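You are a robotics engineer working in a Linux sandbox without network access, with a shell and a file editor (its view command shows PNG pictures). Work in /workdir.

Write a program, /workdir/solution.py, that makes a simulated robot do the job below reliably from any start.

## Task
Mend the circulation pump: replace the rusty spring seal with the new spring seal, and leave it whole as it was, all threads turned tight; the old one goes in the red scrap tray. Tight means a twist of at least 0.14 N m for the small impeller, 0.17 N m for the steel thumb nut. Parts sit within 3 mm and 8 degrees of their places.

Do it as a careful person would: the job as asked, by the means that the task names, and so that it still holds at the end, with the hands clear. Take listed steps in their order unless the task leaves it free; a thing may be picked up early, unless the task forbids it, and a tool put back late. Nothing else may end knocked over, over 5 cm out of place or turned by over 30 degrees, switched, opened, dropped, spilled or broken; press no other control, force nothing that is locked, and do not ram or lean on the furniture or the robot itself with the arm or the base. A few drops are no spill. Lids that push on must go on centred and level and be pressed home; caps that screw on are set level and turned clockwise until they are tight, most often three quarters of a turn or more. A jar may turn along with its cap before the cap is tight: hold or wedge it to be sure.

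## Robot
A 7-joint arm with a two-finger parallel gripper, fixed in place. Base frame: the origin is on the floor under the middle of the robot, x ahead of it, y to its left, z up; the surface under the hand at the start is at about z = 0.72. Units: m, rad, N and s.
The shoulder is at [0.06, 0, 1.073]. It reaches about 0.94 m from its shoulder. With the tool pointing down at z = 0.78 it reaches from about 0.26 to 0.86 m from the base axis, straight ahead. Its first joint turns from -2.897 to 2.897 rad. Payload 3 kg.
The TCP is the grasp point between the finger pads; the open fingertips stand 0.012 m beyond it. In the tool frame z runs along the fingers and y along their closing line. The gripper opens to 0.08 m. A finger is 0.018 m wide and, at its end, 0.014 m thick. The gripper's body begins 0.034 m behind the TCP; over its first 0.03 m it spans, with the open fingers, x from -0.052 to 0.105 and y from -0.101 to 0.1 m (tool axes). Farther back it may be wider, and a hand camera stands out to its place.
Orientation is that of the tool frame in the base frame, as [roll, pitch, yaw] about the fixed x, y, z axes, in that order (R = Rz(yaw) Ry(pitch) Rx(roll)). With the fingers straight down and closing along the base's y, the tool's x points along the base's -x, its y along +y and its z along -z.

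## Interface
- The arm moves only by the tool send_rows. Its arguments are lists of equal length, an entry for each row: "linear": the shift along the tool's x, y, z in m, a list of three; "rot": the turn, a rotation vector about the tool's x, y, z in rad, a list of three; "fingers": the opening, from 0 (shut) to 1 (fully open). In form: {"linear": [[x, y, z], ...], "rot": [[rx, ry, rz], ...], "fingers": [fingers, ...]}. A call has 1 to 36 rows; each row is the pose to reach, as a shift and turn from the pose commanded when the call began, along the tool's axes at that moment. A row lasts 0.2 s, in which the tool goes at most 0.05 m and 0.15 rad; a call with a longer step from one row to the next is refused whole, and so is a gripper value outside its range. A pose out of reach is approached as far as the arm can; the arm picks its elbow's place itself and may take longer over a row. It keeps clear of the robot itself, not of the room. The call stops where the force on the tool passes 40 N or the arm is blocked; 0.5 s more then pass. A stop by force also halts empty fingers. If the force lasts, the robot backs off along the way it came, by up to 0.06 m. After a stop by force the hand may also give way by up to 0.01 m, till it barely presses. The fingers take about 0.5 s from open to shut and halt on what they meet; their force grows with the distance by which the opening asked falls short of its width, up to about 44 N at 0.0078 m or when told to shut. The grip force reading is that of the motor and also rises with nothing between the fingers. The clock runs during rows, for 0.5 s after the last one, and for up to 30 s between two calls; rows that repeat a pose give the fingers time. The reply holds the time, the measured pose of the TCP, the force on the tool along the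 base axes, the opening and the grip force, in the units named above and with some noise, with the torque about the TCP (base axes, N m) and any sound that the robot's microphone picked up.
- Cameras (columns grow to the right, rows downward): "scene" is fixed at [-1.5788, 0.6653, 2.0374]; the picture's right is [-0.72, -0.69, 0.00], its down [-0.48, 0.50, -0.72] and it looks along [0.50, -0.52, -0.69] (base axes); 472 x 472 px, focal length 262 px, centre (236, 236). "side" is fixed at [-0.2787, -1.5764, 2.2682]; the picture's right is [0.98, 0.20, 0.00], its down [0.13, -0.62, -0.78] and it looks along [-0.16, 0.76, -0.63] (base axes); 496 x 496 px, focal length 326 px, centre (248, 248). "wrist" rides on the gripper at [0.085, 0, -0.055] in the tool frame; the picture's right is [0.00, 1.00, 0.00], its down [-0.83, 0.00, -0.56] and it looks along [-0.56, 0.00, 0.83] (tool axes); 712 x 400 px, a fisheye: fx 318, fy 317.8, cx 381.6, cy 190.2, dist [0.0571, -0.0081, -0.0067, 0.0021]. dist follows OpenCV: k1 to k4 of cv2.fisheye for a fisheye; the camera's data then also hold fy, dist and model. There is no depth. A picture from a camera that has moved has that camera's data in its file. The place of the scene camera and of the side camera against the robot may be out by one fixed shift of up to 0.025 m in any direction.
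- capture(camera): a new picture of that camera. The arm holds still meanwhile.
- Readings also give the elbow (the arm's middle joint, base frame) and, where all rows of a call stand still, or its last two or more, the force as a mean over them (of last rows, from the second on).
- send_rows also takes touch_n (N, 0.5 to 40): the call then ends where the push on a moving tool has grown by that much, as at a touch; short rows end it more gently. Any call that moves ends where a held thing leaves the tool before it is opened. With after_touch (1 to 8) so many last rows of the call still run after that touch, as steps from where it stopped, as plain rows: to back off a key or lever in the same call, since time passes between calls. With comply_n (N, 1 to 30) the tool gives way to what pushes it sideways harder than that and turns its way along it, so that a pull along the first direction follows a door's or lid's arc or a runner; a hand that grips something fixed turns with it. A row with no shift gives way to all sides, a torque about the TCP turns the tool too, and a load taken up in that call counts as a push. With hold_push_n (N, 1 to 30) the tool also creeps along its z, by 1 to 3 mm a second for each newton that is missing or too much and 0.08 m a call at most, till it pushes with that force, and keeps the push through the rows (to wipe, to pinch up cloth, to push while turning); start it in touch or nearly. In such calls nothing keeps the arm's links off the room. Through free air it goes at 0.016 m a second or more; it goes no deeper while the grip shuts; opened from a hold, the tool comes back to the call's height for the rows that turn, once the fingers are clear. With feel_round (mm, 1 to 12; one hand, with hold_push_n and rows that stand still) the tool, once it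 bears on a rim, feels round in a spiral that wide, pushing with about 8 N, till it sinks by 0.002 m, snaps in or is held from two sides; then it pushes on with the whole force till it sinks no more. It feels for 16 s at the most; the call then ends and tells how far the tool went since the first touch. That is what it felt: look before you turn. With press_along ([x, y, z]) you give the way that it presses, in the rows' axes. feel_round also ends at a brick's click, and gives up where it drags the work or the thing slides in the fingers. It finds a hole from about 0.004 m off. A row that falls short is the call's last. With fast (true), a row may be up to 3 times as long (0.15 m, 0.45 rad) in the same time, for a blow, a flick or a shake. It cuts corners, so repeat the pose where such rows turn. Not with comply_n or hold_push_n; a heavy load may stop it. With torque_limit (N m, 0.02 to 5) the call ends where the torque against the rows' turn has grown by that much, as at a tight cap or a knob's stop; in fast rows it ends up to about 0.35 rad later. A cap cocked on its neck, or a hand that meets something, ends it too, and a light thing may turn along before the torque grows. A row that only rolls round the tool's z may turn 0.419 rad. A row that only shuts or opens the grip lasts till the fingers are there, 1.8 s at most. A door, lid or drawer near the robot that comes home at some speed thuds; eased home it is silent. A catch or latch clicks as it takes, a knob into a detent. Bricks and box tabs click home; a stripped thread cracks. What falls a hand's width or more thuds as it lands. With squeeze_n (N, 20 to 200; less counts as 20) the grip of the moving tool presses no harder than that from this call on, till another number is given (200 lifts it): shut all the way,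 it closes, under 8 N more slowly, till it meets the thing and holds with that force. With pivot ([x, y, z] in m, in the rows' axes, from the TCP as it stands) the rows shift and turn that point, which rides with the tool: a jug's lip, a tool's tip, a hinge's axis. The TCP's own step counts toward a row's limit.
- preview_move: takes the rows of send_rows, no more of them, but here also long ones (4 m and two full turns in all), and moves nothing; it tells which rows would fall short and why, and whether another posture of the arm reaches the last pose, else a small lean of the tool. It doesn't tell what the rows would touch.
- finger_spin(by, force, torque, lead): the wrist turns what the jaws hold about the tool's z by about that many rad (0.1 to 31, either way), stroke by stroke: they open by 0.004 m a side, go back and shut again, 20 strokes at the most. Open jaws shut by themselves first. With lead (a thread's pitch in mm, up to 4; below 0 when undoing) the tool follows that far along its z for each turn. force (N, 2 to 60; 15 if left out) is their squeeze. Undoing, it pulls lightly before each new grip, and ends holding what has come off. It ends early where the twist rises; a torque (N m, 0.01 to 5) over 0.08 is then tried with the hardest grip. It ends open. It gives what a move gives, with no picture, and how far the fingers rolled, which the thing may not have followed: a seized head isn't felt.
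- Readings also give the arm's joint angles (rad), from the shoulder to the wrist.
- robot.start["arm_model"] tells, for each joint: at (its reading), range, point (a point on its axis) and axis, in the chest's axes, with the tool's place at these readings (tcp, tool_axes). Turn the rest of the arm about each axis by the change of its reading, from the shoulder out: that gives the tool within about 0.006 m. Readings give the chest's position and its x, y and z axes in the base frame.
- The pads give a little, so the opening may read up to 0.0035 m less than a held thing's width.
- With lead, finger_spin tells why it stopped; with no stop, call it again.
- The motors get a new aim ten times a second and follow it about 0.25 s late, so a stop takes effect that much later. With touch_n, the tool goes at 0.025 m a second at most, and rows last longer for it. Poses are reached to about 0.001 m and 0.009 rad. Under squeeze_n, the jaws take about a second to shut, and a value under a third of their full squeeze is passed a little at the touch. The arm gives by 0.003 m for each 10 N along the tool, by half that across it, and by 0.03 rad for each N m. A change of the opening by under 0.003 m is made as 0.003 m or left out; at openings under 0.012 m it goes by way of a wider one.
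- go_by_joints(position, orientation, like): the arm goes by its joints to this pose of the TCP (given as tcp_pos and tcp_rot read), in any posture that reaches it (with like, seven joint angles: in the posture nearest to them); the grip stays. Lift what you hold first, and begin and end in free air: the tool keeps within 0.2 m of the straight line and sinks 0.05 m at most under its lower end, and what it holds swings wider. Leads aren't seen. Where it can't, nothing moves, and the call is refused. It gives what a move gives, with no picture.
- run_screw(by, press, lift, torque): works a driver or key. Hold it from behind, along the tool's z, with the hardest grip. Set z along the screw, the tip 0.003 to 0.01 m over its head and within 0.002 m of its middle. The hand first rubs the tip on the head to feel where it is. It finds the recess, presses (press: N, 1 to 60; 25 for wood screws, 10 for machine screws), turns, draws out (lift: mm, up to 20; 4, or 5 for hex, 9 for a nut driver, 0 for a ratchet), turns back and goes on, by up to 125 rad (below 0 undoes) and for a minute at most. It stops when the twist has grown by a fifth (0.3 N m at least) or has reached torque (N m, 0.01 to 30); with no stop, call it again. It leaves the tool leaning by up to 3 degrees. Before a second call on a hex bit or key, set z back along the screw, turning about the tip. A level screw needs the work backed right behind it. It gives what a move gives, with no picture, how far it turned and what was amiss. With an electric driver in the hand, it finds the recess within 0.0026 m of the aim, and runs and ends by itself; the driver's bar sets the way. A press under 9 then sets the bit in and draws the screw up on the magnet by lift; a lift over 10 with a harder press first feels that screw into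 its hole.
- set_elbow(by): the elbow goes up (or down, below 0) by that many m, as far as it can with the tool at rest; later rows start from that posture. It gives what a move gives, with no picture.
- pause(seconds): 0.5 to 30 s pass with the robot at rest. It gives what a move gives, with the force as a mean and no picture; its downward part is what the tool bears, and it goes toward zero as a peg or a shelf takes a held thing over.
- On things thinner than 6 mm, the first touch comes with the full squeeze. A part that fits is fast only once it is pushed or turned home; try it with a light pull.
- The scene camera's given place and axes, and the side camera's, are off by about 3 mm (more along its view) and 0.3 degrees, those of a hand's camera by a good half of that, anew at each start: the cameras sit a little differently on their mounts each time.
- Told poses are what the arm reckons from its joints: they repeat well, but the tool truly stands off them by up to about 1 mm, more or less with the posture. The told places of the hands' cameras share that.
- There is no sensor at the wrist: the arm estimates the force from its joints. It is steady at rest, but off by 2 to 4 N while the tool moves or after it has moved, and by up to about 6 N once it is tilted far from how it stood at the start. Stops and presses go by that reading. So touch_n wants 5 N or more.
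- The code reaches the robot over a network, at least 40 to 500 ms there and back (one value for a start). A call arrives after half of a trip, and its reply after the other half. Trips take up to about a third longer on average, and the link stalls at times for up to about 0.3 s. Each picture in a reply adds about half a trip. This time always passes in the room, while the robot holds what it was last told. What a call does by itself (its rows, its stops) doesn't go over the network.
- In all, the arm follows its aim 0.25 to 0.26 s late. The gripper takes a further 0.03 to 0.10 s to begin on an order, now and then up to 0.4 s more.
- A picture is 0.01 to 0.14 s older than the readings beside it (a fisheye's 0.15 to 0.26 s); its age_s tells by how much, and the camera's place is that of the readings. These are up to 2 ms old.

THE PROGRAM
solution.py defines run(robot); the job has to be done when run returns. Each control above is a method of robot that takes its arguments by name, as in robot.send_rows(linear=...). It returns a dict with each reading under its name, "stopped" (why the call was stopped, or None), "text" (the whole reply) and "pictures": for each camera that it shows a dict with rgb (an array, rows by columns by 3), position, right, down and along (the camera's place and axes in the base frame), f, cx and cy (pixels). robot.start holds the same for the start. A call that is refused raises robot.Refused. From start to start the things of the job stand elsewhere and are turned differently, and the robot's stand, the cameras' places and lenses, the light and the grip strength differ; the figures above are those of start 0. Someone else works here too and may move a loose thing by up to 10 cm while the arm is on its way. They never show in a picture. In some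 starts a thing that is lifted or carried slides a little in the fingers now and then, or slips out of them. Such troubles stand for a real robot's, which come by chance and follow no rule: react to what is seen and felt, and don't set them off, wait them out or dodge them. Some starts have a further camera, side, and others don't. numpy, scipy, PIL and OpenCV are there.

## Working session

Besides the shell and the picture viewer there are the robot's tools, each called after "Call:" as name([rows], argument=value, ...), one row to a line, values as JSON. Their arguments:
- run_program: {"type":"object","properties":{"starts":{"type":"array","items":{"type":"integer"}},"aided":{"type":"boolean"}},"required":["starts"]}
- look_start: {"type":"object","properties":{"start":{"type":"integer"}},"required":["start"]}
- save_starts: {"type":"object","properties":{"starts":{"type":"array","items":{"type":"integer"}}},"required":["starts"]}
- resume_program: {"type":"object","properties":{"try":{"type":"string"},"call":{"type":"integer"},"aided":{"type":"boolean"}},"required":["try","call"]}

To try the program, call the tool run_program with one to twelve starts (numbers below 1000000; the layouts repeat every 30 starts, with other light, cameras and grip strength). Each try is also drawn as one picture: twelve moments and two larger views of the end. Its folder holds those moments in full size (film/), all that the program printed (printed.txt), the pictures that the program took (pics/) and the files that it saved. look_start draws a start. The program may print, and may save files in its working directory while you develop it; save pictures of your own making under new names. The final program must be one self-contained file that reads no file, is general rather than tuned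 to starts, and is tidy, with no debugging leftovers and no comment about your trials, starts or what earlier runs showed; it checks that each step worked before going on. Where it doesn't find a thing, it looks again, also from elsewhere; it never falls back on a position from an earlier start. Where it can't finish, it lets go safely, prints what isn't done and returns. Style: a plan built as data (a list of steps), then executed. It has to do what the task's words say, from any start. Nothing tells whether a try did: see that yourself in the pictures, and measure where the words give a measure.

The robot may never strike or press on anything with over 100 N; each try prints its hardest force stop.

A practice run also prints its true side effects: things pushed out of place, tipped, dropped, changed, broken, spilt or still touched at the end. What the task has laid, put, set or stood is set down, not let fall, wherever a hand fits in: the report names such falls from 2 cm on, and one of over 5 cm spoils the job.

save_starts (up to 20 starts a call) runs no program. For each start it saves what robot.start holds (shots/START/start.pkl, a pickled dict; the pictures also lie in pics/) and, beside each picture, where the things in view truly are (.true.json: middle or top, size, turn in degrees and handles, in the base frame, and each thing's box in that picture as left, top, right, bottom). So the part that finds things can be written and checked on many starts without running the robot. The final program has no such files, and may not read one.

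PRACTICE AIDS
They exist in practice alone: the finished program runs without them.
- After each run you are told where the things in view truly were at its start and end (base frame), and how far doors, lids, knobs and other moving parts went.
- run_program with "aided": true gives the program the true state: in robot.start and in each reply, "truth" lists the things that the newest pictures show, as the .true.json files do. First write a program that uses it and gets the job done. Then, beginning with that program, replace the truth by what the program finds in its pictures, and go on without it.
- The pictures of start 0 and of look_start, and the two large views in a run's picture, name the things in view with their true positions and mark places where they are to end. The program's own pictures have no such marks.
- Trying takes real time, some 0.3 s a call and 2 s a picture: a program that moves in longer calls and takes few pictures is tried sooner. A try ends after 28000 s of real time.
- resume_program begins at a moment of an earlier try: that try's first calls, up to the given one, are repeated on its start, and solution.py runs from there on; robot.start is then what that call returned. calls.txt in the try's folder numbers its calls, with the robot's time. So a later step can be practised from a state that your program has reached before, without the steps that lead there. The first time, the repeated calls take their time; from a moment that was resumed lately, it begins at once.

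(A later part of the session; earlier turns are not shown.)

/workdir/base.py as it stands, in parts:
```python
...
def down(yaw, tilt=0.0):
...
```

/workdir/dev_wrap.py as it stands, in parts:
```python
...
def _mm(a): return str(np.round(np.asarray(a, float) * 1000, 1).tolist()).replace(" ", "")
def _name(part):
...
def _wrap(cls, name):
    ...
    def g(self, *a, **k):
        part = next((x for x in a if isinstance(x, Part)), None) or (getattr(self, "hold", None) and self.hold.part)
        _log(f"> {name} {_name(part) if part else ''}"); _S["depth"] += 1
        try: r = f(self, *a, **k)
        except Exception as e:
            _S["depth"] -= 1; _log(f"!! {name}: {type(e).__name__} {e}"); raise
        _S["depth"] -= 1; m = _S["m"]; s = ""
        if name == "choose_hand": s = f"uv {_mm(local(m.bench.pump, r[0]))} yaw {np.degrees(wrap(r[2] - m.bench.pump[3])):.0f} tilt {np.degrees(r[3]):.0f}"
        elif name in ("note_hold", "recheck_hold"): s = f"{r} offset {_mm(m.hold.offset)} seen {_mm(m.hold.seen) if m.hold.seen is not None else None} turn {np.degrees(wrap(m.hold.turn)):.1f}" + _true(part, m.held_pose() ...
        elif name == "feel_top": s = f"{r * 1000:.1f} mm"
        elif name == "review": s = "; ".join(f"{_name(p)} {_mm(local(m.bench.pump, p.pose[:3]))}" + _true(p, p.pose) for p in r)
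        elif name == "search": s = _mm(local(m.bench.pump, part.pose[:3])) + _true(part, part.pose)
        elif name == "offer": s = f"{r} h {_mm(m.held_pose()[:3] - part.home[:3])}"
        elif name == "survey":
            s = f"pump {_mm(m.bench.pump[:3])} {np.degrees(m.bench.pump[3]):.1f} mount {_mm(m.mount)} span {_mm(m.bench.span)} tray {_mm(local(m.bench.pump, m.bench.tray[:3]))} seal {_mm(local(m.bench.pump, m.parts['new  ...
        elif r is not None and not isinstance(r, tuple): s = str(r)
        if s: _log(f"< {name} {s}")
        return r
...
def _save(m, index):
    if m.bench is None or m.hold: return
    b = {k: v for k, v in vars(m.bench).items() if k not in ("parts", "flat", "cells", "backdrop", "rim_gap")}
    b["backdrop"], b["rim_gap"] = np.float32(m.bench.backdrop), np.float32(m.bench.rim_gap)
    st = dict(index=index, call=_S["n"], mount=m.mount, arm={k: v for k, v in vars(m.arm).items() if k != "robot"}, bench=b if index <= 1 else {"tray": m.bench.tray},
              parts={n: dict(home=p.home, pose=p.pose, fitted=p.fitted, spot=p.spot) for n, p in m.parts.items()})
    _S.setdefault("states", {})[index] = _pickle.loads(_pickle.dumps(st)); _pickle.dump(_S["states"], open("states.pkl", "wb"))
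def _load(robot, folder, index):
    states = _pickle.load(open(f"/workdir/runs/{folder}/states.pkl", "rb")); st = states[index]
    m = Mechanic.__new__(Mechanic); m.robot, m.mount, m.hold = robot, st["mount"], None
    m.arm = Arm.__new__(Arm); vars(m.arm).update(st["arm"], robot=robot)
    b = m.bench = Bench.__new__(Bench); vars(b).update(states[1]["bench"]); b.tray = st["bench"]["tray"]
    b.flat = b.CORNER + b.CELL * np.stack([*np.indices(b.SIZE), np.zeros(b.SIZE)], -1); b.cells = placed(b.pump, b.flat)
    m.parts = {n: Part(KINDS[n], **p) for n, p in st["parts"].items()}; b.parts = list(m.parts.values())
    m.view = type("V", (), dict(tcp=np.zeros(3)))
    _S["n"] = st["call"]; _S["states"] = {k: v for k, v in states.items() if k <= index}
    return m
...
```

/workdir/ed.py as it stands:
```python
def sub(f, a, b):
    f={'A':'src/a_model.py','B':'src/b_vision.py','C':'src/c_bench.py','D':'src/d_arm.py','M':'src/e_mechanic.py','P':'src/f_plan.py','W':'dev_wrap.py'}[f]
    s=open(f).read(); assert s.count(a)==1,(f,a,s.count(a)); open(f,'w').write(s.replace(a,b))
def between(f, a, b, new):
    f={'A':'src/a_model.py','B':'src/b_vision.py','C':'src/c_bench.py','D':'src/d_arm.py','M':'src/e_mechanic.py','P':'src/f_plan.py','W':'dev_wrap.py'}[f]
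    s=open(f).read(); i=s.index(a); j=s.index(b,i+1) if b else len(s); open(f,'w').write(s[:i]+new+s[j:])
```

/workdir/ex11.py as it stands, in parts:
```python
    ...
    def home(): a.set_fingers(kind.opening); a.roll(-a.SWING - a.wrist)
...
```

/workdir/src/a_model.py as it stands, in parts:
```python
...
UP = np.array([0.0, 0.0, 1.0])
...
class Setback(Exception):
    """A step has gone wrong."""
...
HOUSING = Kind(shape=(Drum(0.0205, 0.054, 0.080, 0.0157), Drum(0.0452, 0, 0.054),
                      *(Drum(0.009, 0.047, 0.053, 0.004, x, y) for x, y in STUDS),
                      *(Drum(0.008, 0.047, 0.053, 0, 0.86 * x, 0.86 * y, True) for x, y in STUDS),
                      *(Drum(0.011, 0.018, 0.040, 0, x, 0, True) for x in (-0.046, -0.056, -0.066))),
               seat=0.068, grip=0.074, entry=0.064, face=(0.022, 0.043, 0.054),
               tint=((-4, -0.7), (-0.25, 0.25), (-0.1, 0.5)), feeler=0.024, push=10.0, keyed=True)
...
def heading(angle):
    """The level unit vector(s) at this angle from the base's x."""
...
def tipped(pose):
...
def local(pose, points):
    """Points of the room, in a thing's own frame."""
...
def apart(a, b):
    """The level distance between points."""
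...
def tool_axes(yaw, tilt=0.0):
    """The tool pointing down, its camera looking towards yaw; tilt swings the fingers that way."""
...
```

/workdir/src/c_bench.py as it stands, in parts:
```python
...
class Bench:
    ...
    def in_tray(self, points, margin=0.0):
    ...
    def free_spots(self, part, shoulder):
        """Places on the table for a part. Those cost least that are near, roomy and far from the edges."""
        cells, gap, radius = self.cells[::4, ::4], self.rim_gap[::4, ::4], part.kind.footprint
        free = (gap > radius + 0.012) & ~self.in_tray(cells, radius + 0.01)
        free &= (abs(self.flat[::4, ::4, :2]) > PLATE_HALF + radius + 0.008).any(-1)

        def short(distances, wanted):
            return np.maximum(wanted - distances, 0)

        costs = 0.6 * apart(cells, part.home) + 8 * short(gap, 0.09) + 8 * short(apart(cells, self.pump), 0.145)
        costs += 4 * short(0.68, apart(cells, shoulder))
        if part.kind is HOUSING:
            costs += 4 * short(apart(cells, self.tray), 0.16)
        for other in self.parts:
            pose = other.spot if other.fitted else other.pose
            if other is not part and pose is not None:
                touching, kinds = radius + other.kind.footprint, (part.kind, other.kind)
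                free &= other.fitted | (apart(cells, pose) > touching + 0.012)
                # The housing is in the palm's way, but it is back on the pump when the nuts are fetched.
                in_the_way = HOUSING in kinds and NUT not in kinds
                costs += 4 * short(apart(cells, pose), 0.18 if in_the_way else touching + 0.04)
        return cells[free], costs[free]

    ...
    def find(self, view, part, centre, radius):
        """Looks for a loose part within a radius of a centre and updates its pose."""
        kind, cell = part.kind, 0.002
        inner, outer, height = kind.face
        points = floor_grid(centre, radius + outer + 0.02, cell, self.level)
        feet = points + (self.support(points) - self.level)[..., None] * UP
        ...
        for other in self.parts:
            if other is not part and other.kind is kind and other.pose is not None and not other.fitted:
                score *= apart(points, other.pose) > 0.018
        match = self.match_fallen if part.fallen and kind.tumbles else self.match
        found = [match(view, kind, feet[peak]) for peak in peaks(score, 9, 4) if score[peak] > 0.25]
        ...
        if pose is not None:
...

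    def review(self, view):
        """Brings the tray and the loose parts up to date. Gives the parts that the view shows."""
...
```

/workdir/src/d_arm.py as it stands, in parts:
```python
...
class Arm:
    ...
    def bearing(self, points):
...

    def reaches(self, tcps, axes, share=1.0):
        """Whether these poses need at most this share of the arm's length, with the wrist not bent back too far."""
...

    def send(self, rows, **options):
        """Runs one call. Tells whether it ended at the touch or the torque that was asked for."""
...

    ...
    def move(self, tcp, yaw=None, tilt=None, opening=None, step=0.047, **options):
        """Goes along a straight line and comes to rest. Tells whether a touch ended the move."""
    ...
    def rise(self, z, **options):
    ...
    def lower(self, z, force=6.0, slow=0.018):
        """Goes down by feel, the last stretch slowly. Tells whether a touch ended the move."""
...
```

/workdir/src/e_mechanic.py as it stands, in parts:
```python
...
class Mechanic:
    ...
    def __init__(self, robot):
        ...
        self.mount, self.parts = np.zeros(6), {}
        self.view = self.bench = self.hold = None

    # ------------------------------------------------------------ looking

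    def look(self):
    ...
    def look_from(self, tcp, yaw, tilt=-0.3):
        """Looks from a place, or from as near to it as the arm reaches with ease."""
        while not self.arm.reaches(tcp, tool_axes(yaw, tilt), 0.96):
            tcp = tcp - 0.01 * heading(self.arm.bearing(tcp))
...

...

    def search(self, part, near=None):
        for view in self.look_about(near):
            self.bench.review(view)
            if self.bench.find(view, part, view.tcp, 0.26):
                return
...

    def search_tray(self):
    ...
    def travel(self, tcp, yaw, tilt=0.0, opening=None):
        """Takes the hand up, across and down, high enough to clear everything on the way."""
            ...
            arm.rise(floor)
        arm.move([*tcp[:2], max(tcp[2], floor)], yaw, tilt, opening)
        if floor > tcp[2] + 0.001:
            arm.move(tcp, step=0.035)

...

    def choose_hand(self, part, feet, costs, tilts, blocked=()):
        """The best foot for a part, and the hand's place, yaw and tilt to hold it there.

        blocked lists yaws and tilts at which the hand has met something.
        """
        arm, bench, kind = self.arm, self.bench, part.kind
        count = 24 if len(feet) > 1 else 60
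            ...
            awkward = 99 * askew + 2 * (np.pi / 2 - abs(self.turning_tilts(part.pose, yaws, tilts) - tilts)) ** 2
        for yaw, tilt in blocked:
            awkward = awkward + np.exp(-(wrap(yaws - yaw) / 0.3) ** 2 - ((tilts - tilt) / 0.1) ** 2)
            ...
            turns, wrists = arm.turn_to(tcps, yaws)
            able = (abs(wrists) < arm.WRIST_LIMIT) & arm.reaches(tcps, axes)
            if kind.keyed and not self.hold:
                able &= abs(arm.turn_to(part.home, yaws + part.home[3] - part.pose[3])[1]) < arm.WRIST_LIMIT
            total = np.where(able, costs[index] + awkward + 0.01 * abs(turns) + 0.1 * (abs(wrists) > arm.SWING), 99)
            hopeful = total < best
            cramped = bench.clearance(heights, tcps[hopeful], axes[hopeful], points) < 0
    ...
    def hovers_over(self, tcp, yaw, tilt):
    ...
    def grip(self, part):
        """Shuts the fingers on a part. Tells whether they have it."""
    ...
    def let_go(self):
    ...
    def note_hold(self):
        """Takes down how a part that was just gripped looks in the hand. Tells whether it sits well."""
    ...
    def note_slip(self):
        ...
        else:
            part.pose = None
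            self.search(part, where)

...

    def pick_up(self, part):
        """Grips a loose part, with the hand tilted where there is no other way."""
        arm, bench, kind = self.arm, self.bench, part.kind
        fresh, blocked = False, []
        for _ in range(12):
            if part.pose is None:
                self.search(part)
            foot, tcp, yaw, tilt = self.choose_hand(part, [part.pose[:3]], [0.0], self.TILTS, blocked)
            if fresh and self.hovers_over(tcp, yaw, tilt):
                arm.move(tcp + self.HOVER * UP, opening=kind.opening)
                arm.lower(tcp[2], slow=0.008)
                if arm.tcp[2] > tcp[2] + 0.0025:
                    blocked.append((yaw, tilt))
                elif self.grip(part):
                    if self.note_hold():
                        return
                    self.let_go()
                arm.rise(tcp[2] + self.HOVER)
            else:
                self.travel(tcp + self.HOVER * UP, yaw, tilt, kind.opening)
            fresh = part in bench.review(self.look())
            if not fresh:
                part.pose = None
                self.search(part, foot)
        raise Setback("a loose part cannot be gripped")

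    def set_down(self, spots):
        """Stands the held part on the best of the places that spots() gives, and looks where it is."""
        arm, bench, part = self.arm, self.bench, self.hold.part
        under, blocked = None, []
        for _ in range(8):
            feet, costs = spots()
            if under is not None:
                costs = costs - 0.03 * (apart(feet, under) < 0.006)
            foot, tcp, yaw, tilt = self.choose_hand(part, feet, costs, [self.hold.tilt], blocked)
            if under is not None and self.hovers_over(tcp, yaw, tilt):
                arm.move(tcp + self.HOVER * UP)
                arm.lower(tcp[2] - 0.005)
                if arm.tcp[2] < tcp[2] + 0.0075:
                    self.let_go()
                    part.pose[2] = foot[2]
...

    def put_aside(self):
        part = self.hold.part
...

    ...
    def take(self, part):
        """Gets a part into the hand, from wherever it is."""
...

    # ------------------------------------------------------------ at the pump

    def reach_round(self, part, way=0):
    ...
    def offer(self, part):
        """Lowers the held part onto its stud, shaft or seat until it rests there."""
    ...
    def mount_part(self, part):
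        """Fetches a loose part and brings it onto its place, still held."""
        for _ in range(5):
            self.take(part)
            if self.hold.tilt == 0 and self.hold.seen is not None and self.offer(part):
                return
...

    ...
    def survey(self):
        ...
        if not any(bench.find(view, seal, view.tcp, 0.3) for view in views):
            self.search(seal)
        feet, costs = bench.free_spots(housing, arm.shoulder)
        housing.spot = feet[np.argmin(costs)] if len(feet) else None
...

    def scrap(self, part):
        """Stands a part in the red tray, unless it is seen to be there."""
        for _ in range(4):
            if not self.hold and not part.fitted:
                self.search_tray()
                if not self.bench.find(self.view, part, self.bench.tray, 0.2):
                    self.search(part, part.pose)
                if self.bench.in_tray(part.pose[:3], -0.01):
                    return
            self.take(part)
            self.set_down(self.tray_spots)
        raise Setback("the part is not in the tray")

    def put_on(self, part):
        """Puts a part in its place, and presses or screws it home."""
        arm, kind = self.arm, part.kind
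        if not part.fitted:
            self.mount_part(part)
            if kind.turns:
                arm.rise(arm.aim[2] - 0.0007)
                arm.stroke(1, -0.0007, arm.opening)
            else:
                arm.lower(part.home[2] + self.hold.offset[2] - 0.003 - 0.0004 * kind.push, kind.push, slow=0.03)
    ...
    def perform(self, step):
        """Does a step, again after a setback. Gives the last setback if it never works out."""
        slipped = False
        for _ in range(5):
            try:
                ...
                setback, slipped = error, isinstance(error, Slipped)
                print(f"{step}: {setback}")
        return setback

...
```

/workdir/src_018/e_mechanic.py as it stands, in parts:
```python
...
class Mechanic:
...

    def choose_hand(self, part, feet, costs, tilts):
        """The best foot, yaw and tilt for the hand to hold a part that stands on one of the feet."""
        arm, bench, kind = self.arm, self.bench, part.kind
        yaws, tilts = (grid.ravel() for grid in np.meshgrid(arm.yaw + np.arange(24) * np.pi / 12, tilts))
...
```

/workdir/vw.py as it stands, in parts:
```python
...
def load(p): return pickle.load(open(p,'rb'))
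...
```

```bash
cd /workdir && cat > e1.py <<'E'
from ed import *
between('D','    def reaches(','    def send(','''    def strain(self, tcps, axes):
        """For poses of the tool, the share of its length that the arm needs and how far its wrist bends back."""
        along, upper, fore = axes[..., 2], self.UPPER_ARM, self.FOREARM
        wrist = tcps - 0.207 * along - self.shoulder
        outward = wrist - (wrist * along).sum(-1, keepdims=True) * along
        wrist = wrist - 0.088 * outward / np.linalg.norm(outward, axis=-1, keepdims=True)
        length = np.linalg.norm(wrist, axis=-1)
        sag = np.arccos(np.minimum((length ** 2 + fore ** 2 - upper ** 2) / (2 * length * fore), 1))
        lean = np.arctan2((along * heading(self.bearing(tcps))).sum(-1), -along[..., 2])
        return length / (upper + fore), lean + sag - np.arccos(-wrist[..., 2] / length)

''')
sub('M','while not self.arm.reaches(tcp, tool_axes(yaw, tilt), 0.96):','while self.arm.strain(tcp, tool_axes(yaw, tilt))[0] > 0.95:')
sub('M','''            able = (abs(wrists) < arm.WRIST_LIMIT) & arm.reaches(tcps, axes)
''','''            stretch, bend = arm.strain(tcps, axes)
            able = (abs(wrists) < arm.WRIST_LIMIT) & (stretch < 0.989)
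''')
sub('M','''            total = np.where(able, costs[index] + awkward + 0.01 * abs(turns) + 0.1 * (abs(wrists) > arm.SWING), 99)
''','''            effort = 0.01 * abs(turns) + 0.1 * (abs(wrists) > arm.SWING) + 1.0 * (bend > 0.33)
            total = np.where(able, costs[index] + awkward + effort, 99)
''')
sub('M','''    def choose_hand(self, part, feet, costs, tilts, blocked=()):
        """The best foot for a part, and the hand's place, yaw and tilt to hold it there.

        blocked lists yaws and tilts at which the hand has met something.
        """
''','''    def choose_hand(self, part, feet, costs, tilts):
        """The best foot for a part, and the hand's place, yaw and tilt to hold it there."""
''')
sub('M','for yaw, tilt in blocked:','for yaw, tilt in self.shunned:')
sub('M','''        self.view = self.bench = self.hold = None
''','''        self.view = self.bench = self.hold = None
        self.shunned = []  # the hand's yaws and tilts that have led to trouble in this step
''')
sub('M','''    def search(self, part, near=None):
        for view''','''    def search(self, part, near=None):
        """Looks all over the table for a part that is not where it was expected."""
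        part.pose, part.fallen = None, True
        for view''')
sub('M','''            part.pose = None
            self.search(part, where)''','''            self.search(part, where)''')
between('M','    def pick_up(self, part):','    def put_aside(','''    def pick_up(self, part):
        """Grips a loose part, with the hand tilted where there is no other way."""
        arm, bench, kind = self.arm, self.bench, part.kind
        fresh = False
        for _ in range(12):
            if part.pose is None:
                self.search(part)
            foot, tcp, yaw, tilt = self.choose_hand(part, [bench.foot(part)], [0.0], self.TILTS)
            if fresh and self.hovers_over(tcp, yaw, tilt):
                arm.move(tcp + self.HOVER * UP, opening=kind.opening)
                arm.lower(tcp[2], slow=0.008)
                lying = tipped(part.pose)
                if arm.tcp[2] < tcp[2] + 0.0025 and self.grip(part):
                    if lying or self.note_hold():
                        part.fallen = lying
                        return
                    self.let_go()
                self.shunned.append((yaw, tilt))
                arm.rise(tcp[2] + self.HOVER)
            else:
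                self.travel(tcp + self.HOVER * UP, yaw, tilt, kind.opening)
            fresh = part in bench.review(self.look())
            if not fresh:
                self.search(part, foot)
        raise Setback("a loose part cannot be gripped")

    def set_down(self, spots):
        """Stands the held part on the best of the places that spots() gives, and looks where it is."""
        arm, bench, part = self.arm, self.bench, self.hold.part
        under = None
        for _ in range(8):
            feet, costs = spots()
            if under is not None:
                costs = costs - 0.03 * (apart(feet, under) < 0.006)
            foot, tcp, yaw, tilt = self.choose_hand(part, feet, costs, [self.hold.tilt])
            if under is not None and self.hovers_over(tcp, yaw, tilt):
                arm.move(tcp + self.HOVER * UP)
                arm.lower(tcp[2] - 0.005)
                if arm.tcp[2] < tcp[2] + 0.0075:
                    self.let_go()
                    part.pose[2] = foot[2]
                    arm.rise(tcp[2] + self.HOVER)
                    if part not in bench.review(self.look()):
                        self.search(part, foot)
                    return
                self.shunned.append((yaw, tilt))
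                arm.rise(tcp[2] + self.HOVER)
            else:
                self.travel(tcp + self.HOVER * UP, yaw, tilt)
            bench.review(self.look())
            under = foot
        raise Setback("there is no place to set a part down")

''')
sub('M','''    # ------------------------------------------------------------ at the pump
''','''    def take_straight(self, part):
        """Gets a part upright into an upright hand, by way of the table if it lies badly."""
        for _ in range(6):
            self.take(part)
            if self.hold.tilt == 0:
                return
            self.put_aside()
        raise Setback("a part cannot be stood upright")

    # ------------------------------------------------------------ at the pump
''')
sub('M','''        for _ in range(5):
            self.take(part)
            if self.hold.tilt == 0 and self.hold.seen is not None and self.offer(part):''','''        for _ in range(4):
            self.take_straight(part)
            if self.hold.seen is not None and self.offer(part):''')
between('M','    def scrap(self, part):','    def put_on(','''    def scrap(self, part):
        """Stands a part in the red tray, unless it is seen there. If it fell in, it is lifted and set down."""
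        bench = self.bench
        for _ in range(4):
            inside = False
            if not self.hold and not part.fitted:
                self.search_tray()
                if not bench.find(self.view, part, bench.tray, 0.2):
                    self.search(part, part.pose)
                inside = bench.in_tray(part.pose[:3], -0.005)
            if inside and not part.fallen:
                return
            try:
                self.take_straight(part)
            except Cramped:
                if inside and not self.hold:
                    return
                raise
            self.set_down(self.tray_spots)
        raise Setback("the part is not in the tray")

''')
sub('M','''        slipped = False
        for _ in range(5):''','''        slipped, self.shunned = False, []
        for _ in range(5):''')
sub('M','''                print(f"{step}: {setback}")
''','''                self.shunned.append((self.arm.yaw, self.arm.tilt))
                print(f"{step}: {setback}")
''')
sub('M','''        arm.move([*tcp[:2], max(tcp[2], floor)], yaw, tilt, opening)
''','''        arm.move([*tcp[:2], max(tcp[2], floor)], yaw, tilt, opening, step=0.025 if self.hold else 0.047)
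''')
sub('M','''            self.search(seal)
        feet''','''            self.search(seal)
        feet''')
sub('C','''        if part.kind is HOUSING:
''','''        # The way there should not lead over the pump.
        way = part.home[:3] + np.linspace(0, 0.5, 20)[:, None, None, None] * (cells - part.home[:3])
        costs += 4 * short(apart(way, self.pump).min(0), 0.055)
        if part.kind is HOUSING:
''')
sub('C','''            if other is not part and other.kind is kind and other.pose is not None and not other.fitted:
                score *= apart(points, other.pose) > 0.018
''','''            if other is not part and other.pose is not None and (other.kind is kind or part.fallen):
                score *= apart(points, other.pose) > other.kind.footprint + 0.005
''')
sub('W','m.robot, m.mount, m.hold = robot, st["mount"], None','m.robot, m.mount, m.hold, m.shunned = robot, st["mount"], None, []')
sub('W','fitted=p.fitted, spot=p.spot','fitted=p.fitted, fallen=p.fallen, spot=p.spot')
sub('W','''s = "; ".join(f"{_name(p)} {_mm(local(m.bench.pump, p.pose[:3]))}"''','''s = "; ".join(f"{_name(p)} {_mm(local(m.bench.pump, p.pose[:3]))}{np.degrees(p.pose[3:]).round() if tipped(p.pose) else ''}"''')
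sub('W','''s = _mm(local(m.bench.pump, part.pose[:3])) + _true''','''s = _mm(local(m.bench.pump, part.pose[:3])) + str(np.degrees(part.pose[3:]).round()) + _true''')
E
python3 e1.py; sed -i 's/m.mount,m.hold=s\[.mount.\],None;/m.mount,m.hold,m.shunned=s["mount"],None,[];/' t_common.py; cat t13.py; grep -n "stretch" src/*.py
```

```text
"offline dry run of all the picks and set-downs on surveyed layouts"
from t_common import *
import sys
def fresh(r):
    m=state(r,1); b=m.bench
    b.span=np.percentile(b.flat[b.top][:,1],[0.5,99.5]); beyond=b.flat[...,1]-b.span[1]
    b.backdrop=np.maximum(b.backdrop,np.select([beyond>0.02,beyond>-0.025],[0.27,0.17])); return m
def go(m,tcp,yaw):
    a=m.arm; turn,w=a.turn_to(tcp,yaw); a.tcp=a.aim=tcp; a.yaw=a.yaw+turn; a.wrist=w
def info(m,part,c):
    foot,tcp,yaw,tilt=c; b=m.bench; ms=(0,.003,.006,.012)
    ok=b.clearance(b.heights(ms,part),tcp[None],tool_axes(yaw,tilt)[None],m.bulk(part.kind.opening))[0]>=0
    u,v=np.round(local(b.pump,foot)[:2]*1000).astype(int)
    return f"({u},{v})"+(f"t{np.degrees(tilt):.0f}" if tilt else "")+("" if ok.all() else f"m{ms[ok.sum()-1]*1000:.0f}")
def put(m,part,tilt=0,spots=None):
    k=part.kind; part.pose=None; part.fitted=False
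    m.hold=Hold(part,(-k.grip_height(tilt)*UP)@tool_axes(0,tilt),0.0,tilt)
    c=m.choose_hand(part,*(spots or m.bench.free_spots(part,m.arm.shoulder)),[tilt]); s=info(m,part,c); go(m,c[1],c[2]); m.hold=None
    part.pose=np.array([*c[0],c[2]]); return s
def pick(m,part):
    c=m.choose_hand(part,[part.pose[:3]],[0.0],m.TILTS); s=info(m,part,c); go(m,c[1],c[2])
    if c[3]: s+='>'+put(m,part,c[3])+'>'+pick(m,part)
    return s
def dry(m,out):
    P=m.parts; h=P['housing']; f,c=m.bench.free_spots(h,m.arm.shoulder); h.spot=f[np.argmin(c)]
    for n in (*NUTS,'housing','wear ring','impeller'):
        go(m,P[n].home[:3],m.bench.pump[3]); out.append(n[0:2]+put(m,P[n]))
    out.append('scrap'+put(m,P['rusty seal'],0,m.bench.tray_spots())+' |')
    for n in ('new seal','impeller','wear ring','housing',*NUTS):
        s=pick(m,P[n]); out.append(n[:2]+(s if n=='new seal' or 'm' in s or 't' in s else '')); P[n].pose=P[n].home.copy(); P[n].fitted=True; go(m,P[n].home[:3],m.bench.pump[3])
if __name__=='__main__':
  for r in sys.argv[1:] or sorted(f.split('/')[1] for f in glob.glob('runs/01[89]_*/states.pkl')):
    m=fresh(r); out=[]; t=time.time()
    try: dry(m,out)
    except Setback as e: out.append('FAIL')
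    print(r[4:],' '.join(out),f'{time.time()-t:.0f}s',flush=True)
src/d_arm.py:124:        """Goes down by feel, the last stretch slowly. Tells whether a touch ended the move."""
src/e_mechanic.py:139:            stretch, bend = arm.strain(tcps, axes)
src/e_mechanic.py:140:            able = (abs(wrists) < arm.WRIST_LIMIT) & (stretch < 0.989)
```

```bash
cd /workdir && ls runs/*/states.pkl | awk -F/ '{print $2}' | tr '\n' ' '; L=$(python3 - <<'E'
import glob
seen={}
for f in sorted(glob.glob('runs/*/states.pkl')):
    r=f.split('/')[1]
    import pickle
    try:
        s=pickle.load(open(f,'rb'))
        if 1 in s and int(r[:3])>=18: seen[int(r.split('start')[1])%30]=r
    except Exception as e: pass
print(' '.join(seen[k] for k in sorted(seen)))
E
); echo; echo $L > layouts.txt; time OMP_NUM_THREADS=1 OPENBLAS_NUM_THREADS=1 xargs -n 15 -P 2 python3 t13.py < layouts.txt
```

```text
017_start0 018_start0 018_start14 018_start26 019_start12 019_start13 019_start15 019_start17 019_start2 019_start21 019_start25 019_start29 019_start3 019_start7 019_start8 019_start9 022_start1 022_start10 022_start14 022_start15 022_start18 022_start2 022_start20 022_start22 022_start23 022_start26 022_start4 022_start6 023_start23 023_start30 023_start33 023_start35 023_start37 023_start38 023_start39 023_start41 023_start42 023_start43 023_start46 023_start47 
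start30 le(32,196) ri(-52,-128) re(-28,232) ho(-52,136) we(32,-140) im(92,412) scrap(-22,390)m6 | ne(-4,291) im we ho le ri re 3s
start15 le(8,148) ri(-52,-128) re(92,124) ho(56,-128) we(-52,184) im(-28,280) scrap(85,277)m6 | ne(-48,108)t14>(68,184)t14>(68,184) im we ho le ri re 3s
start1 le(-52,136) ri(-64,-128) re(-16,208) ho(56,136) we(-40,292) im(44,-128) scrap(-10,426)m3 | ne(-81,231) im we ho le ri re 2s
start46 le(-52,136) ri(-52,256) re(-4,172) ho(-64,-128) we(20,244) im(56,136) scrap(-40,370)m6 | ne(-48,215) im we ho le ri re 2s
start2 le(-52,160) ri(-52,220) re(8,184) ho(-64,-128) we(-88,112) im(32,268) scrap(-47,338)m6 | ne(-12,111)m3 im we ho le ri re 2s
start47 le(44,160) ri(-52,-128) re(68,220) ho(-52,136) we(68,280) im(32,-128) scrap(17,351)m6 | ne(109,165) im we ho le ri re 2s
start33 le(-52,136) ri(-52,208) re(8,160) ho(-52,-128) we(-40,280) im(32,232) scrap(-12,375)m6 | ne(81,155) im we ho le ri re 2s
start18 le(-52,136) ri(-4,184) re(56,148) ho(-52,-128) we(-16,256) im(-40,340) scrap(70,306)m6 | ne(-75,200) im we ho le ri re 2s
start4 le(-52,136) ri(-52,268) re(8,148) ho(-52,-128) we(-52,340) im(80,124) scrap(79,274)m6 | ne(-29,207) im we ho le ri re 3s
start20 le(-52,184) ri(-28,244) re(44,244) ho(-52,-128) we(8,316) im(-40,388) scrap(44,159)m6 | ne(-68,300) im we ho le ri re 2s
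start35 le(-52,136) ri(-52,208) re(80,136) ho(-52,-128) we(80,232) im(-52,388) scrap(26,333)m6 | ne(23,182) im we ho le ri re 3s
start21 le(-52,136) ri(-52,208) re(20,148) ho(-52,-128) we(20,220) im(92,112) scrap(-64,392)m6 | ne(77,180) im we ho le ri re 2s
start6 le(-52,136) ri(-52,-128) re(-16,196) ho(56,-128) we(-4,268) im(80,292) scrap(64,186)m6 | ne(-83,224) im we ho le ri re 3s
start22 le(-52,136) ri(44,-128) re(44,148) ho(-52,-128) we(44,220) im(-40,280) scrap(58,350)m6 | ne(-25,202) im we ho le ri re 2s
start37 le(56,172) ri(-52,268) re(32,232) ho(-52,-128) we(20,304) im(-52,352) scrap(-33,171)m6 | ne(135,139)m6 im we ho le ri re 2s
start23 le(44,160) ri(-52,-128) re(-52,232) ho(-52,136) we(-28,364) im(44,-128) scrap(19,287)m6 | ne(-102,360) im we ho le ri re 2s
start38 le(-28,292) ri(-52,352) re(32,136) ho(-52,-128) we(32,268) im(-52,436) scrap(-50,201)m6 | ne(82,183) im we ho le ri re 2s
start25 le(-16,148) ri(-52,220) re(-52,292) ho(-52,-128) we(-52,364) im(56,124) scrap(51,245)m6 | ne(-81,157) im we ho le ri re 2s
start39 le(-52,136) ri(-52,208) re(8,160) ho(-52,-128) we(-52,280) im(-52,364) scrap(40,321)m6 | ne(68,192) im we ho le ri re 2s
start26 le(56,148) ri(-52,-128) re(32,208) ho(-52,136) we(56,-128) im(128,-68) scrap(40,335)m6 | ne(110,26)t-14m3>(-52,376)t-14>(-52,376) im we ho le ri re 3s
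start10 le(-52,136) ri(-64,-128) re(68,148) ho(68,-128) we(-52,208) im(68,232) scrap(44,359)m6 | ne(15,179) im we ho le ri re 2s
start29 le(8,148) ri(-52,196) re(92,124) ho(-52,-128) we(68,196) im(-52,280) scrap(84,294)m6 | ne(-63,132) im we ho le ri re 2s
start41 le(-28,148) ri(-52,-128) re(-28,220) ho(68,136) we(-40,292) im(-16,376) scrap(49,277)m6 | ne(-108,157) im we ho le ri re 2s
start42 le(44,160) ri(-52,-128) re(8,220) ho(-52,136) we(-28,316) im(20,388) scrap(82,293)m6 | ne(118,141) im we ho le ri re 2s
start43 le(-52,136) ri(-52,208) re(8,160) ho(-52,-128) we(-40,280) im(-40,376) scrap(65,268)m6 | ne(87,114)m6 im we ho le ri re 2s
start14 le(32,148) ri(-52,-128) re(80,172) ho(44,268) we(56,-128) im(-52,424) scrap(-75,162)m6 | ne(102,86)m6 im we ho le ri re 2s
real	0m36.477s
user	0m59.793s
sys	0m3.503s
```

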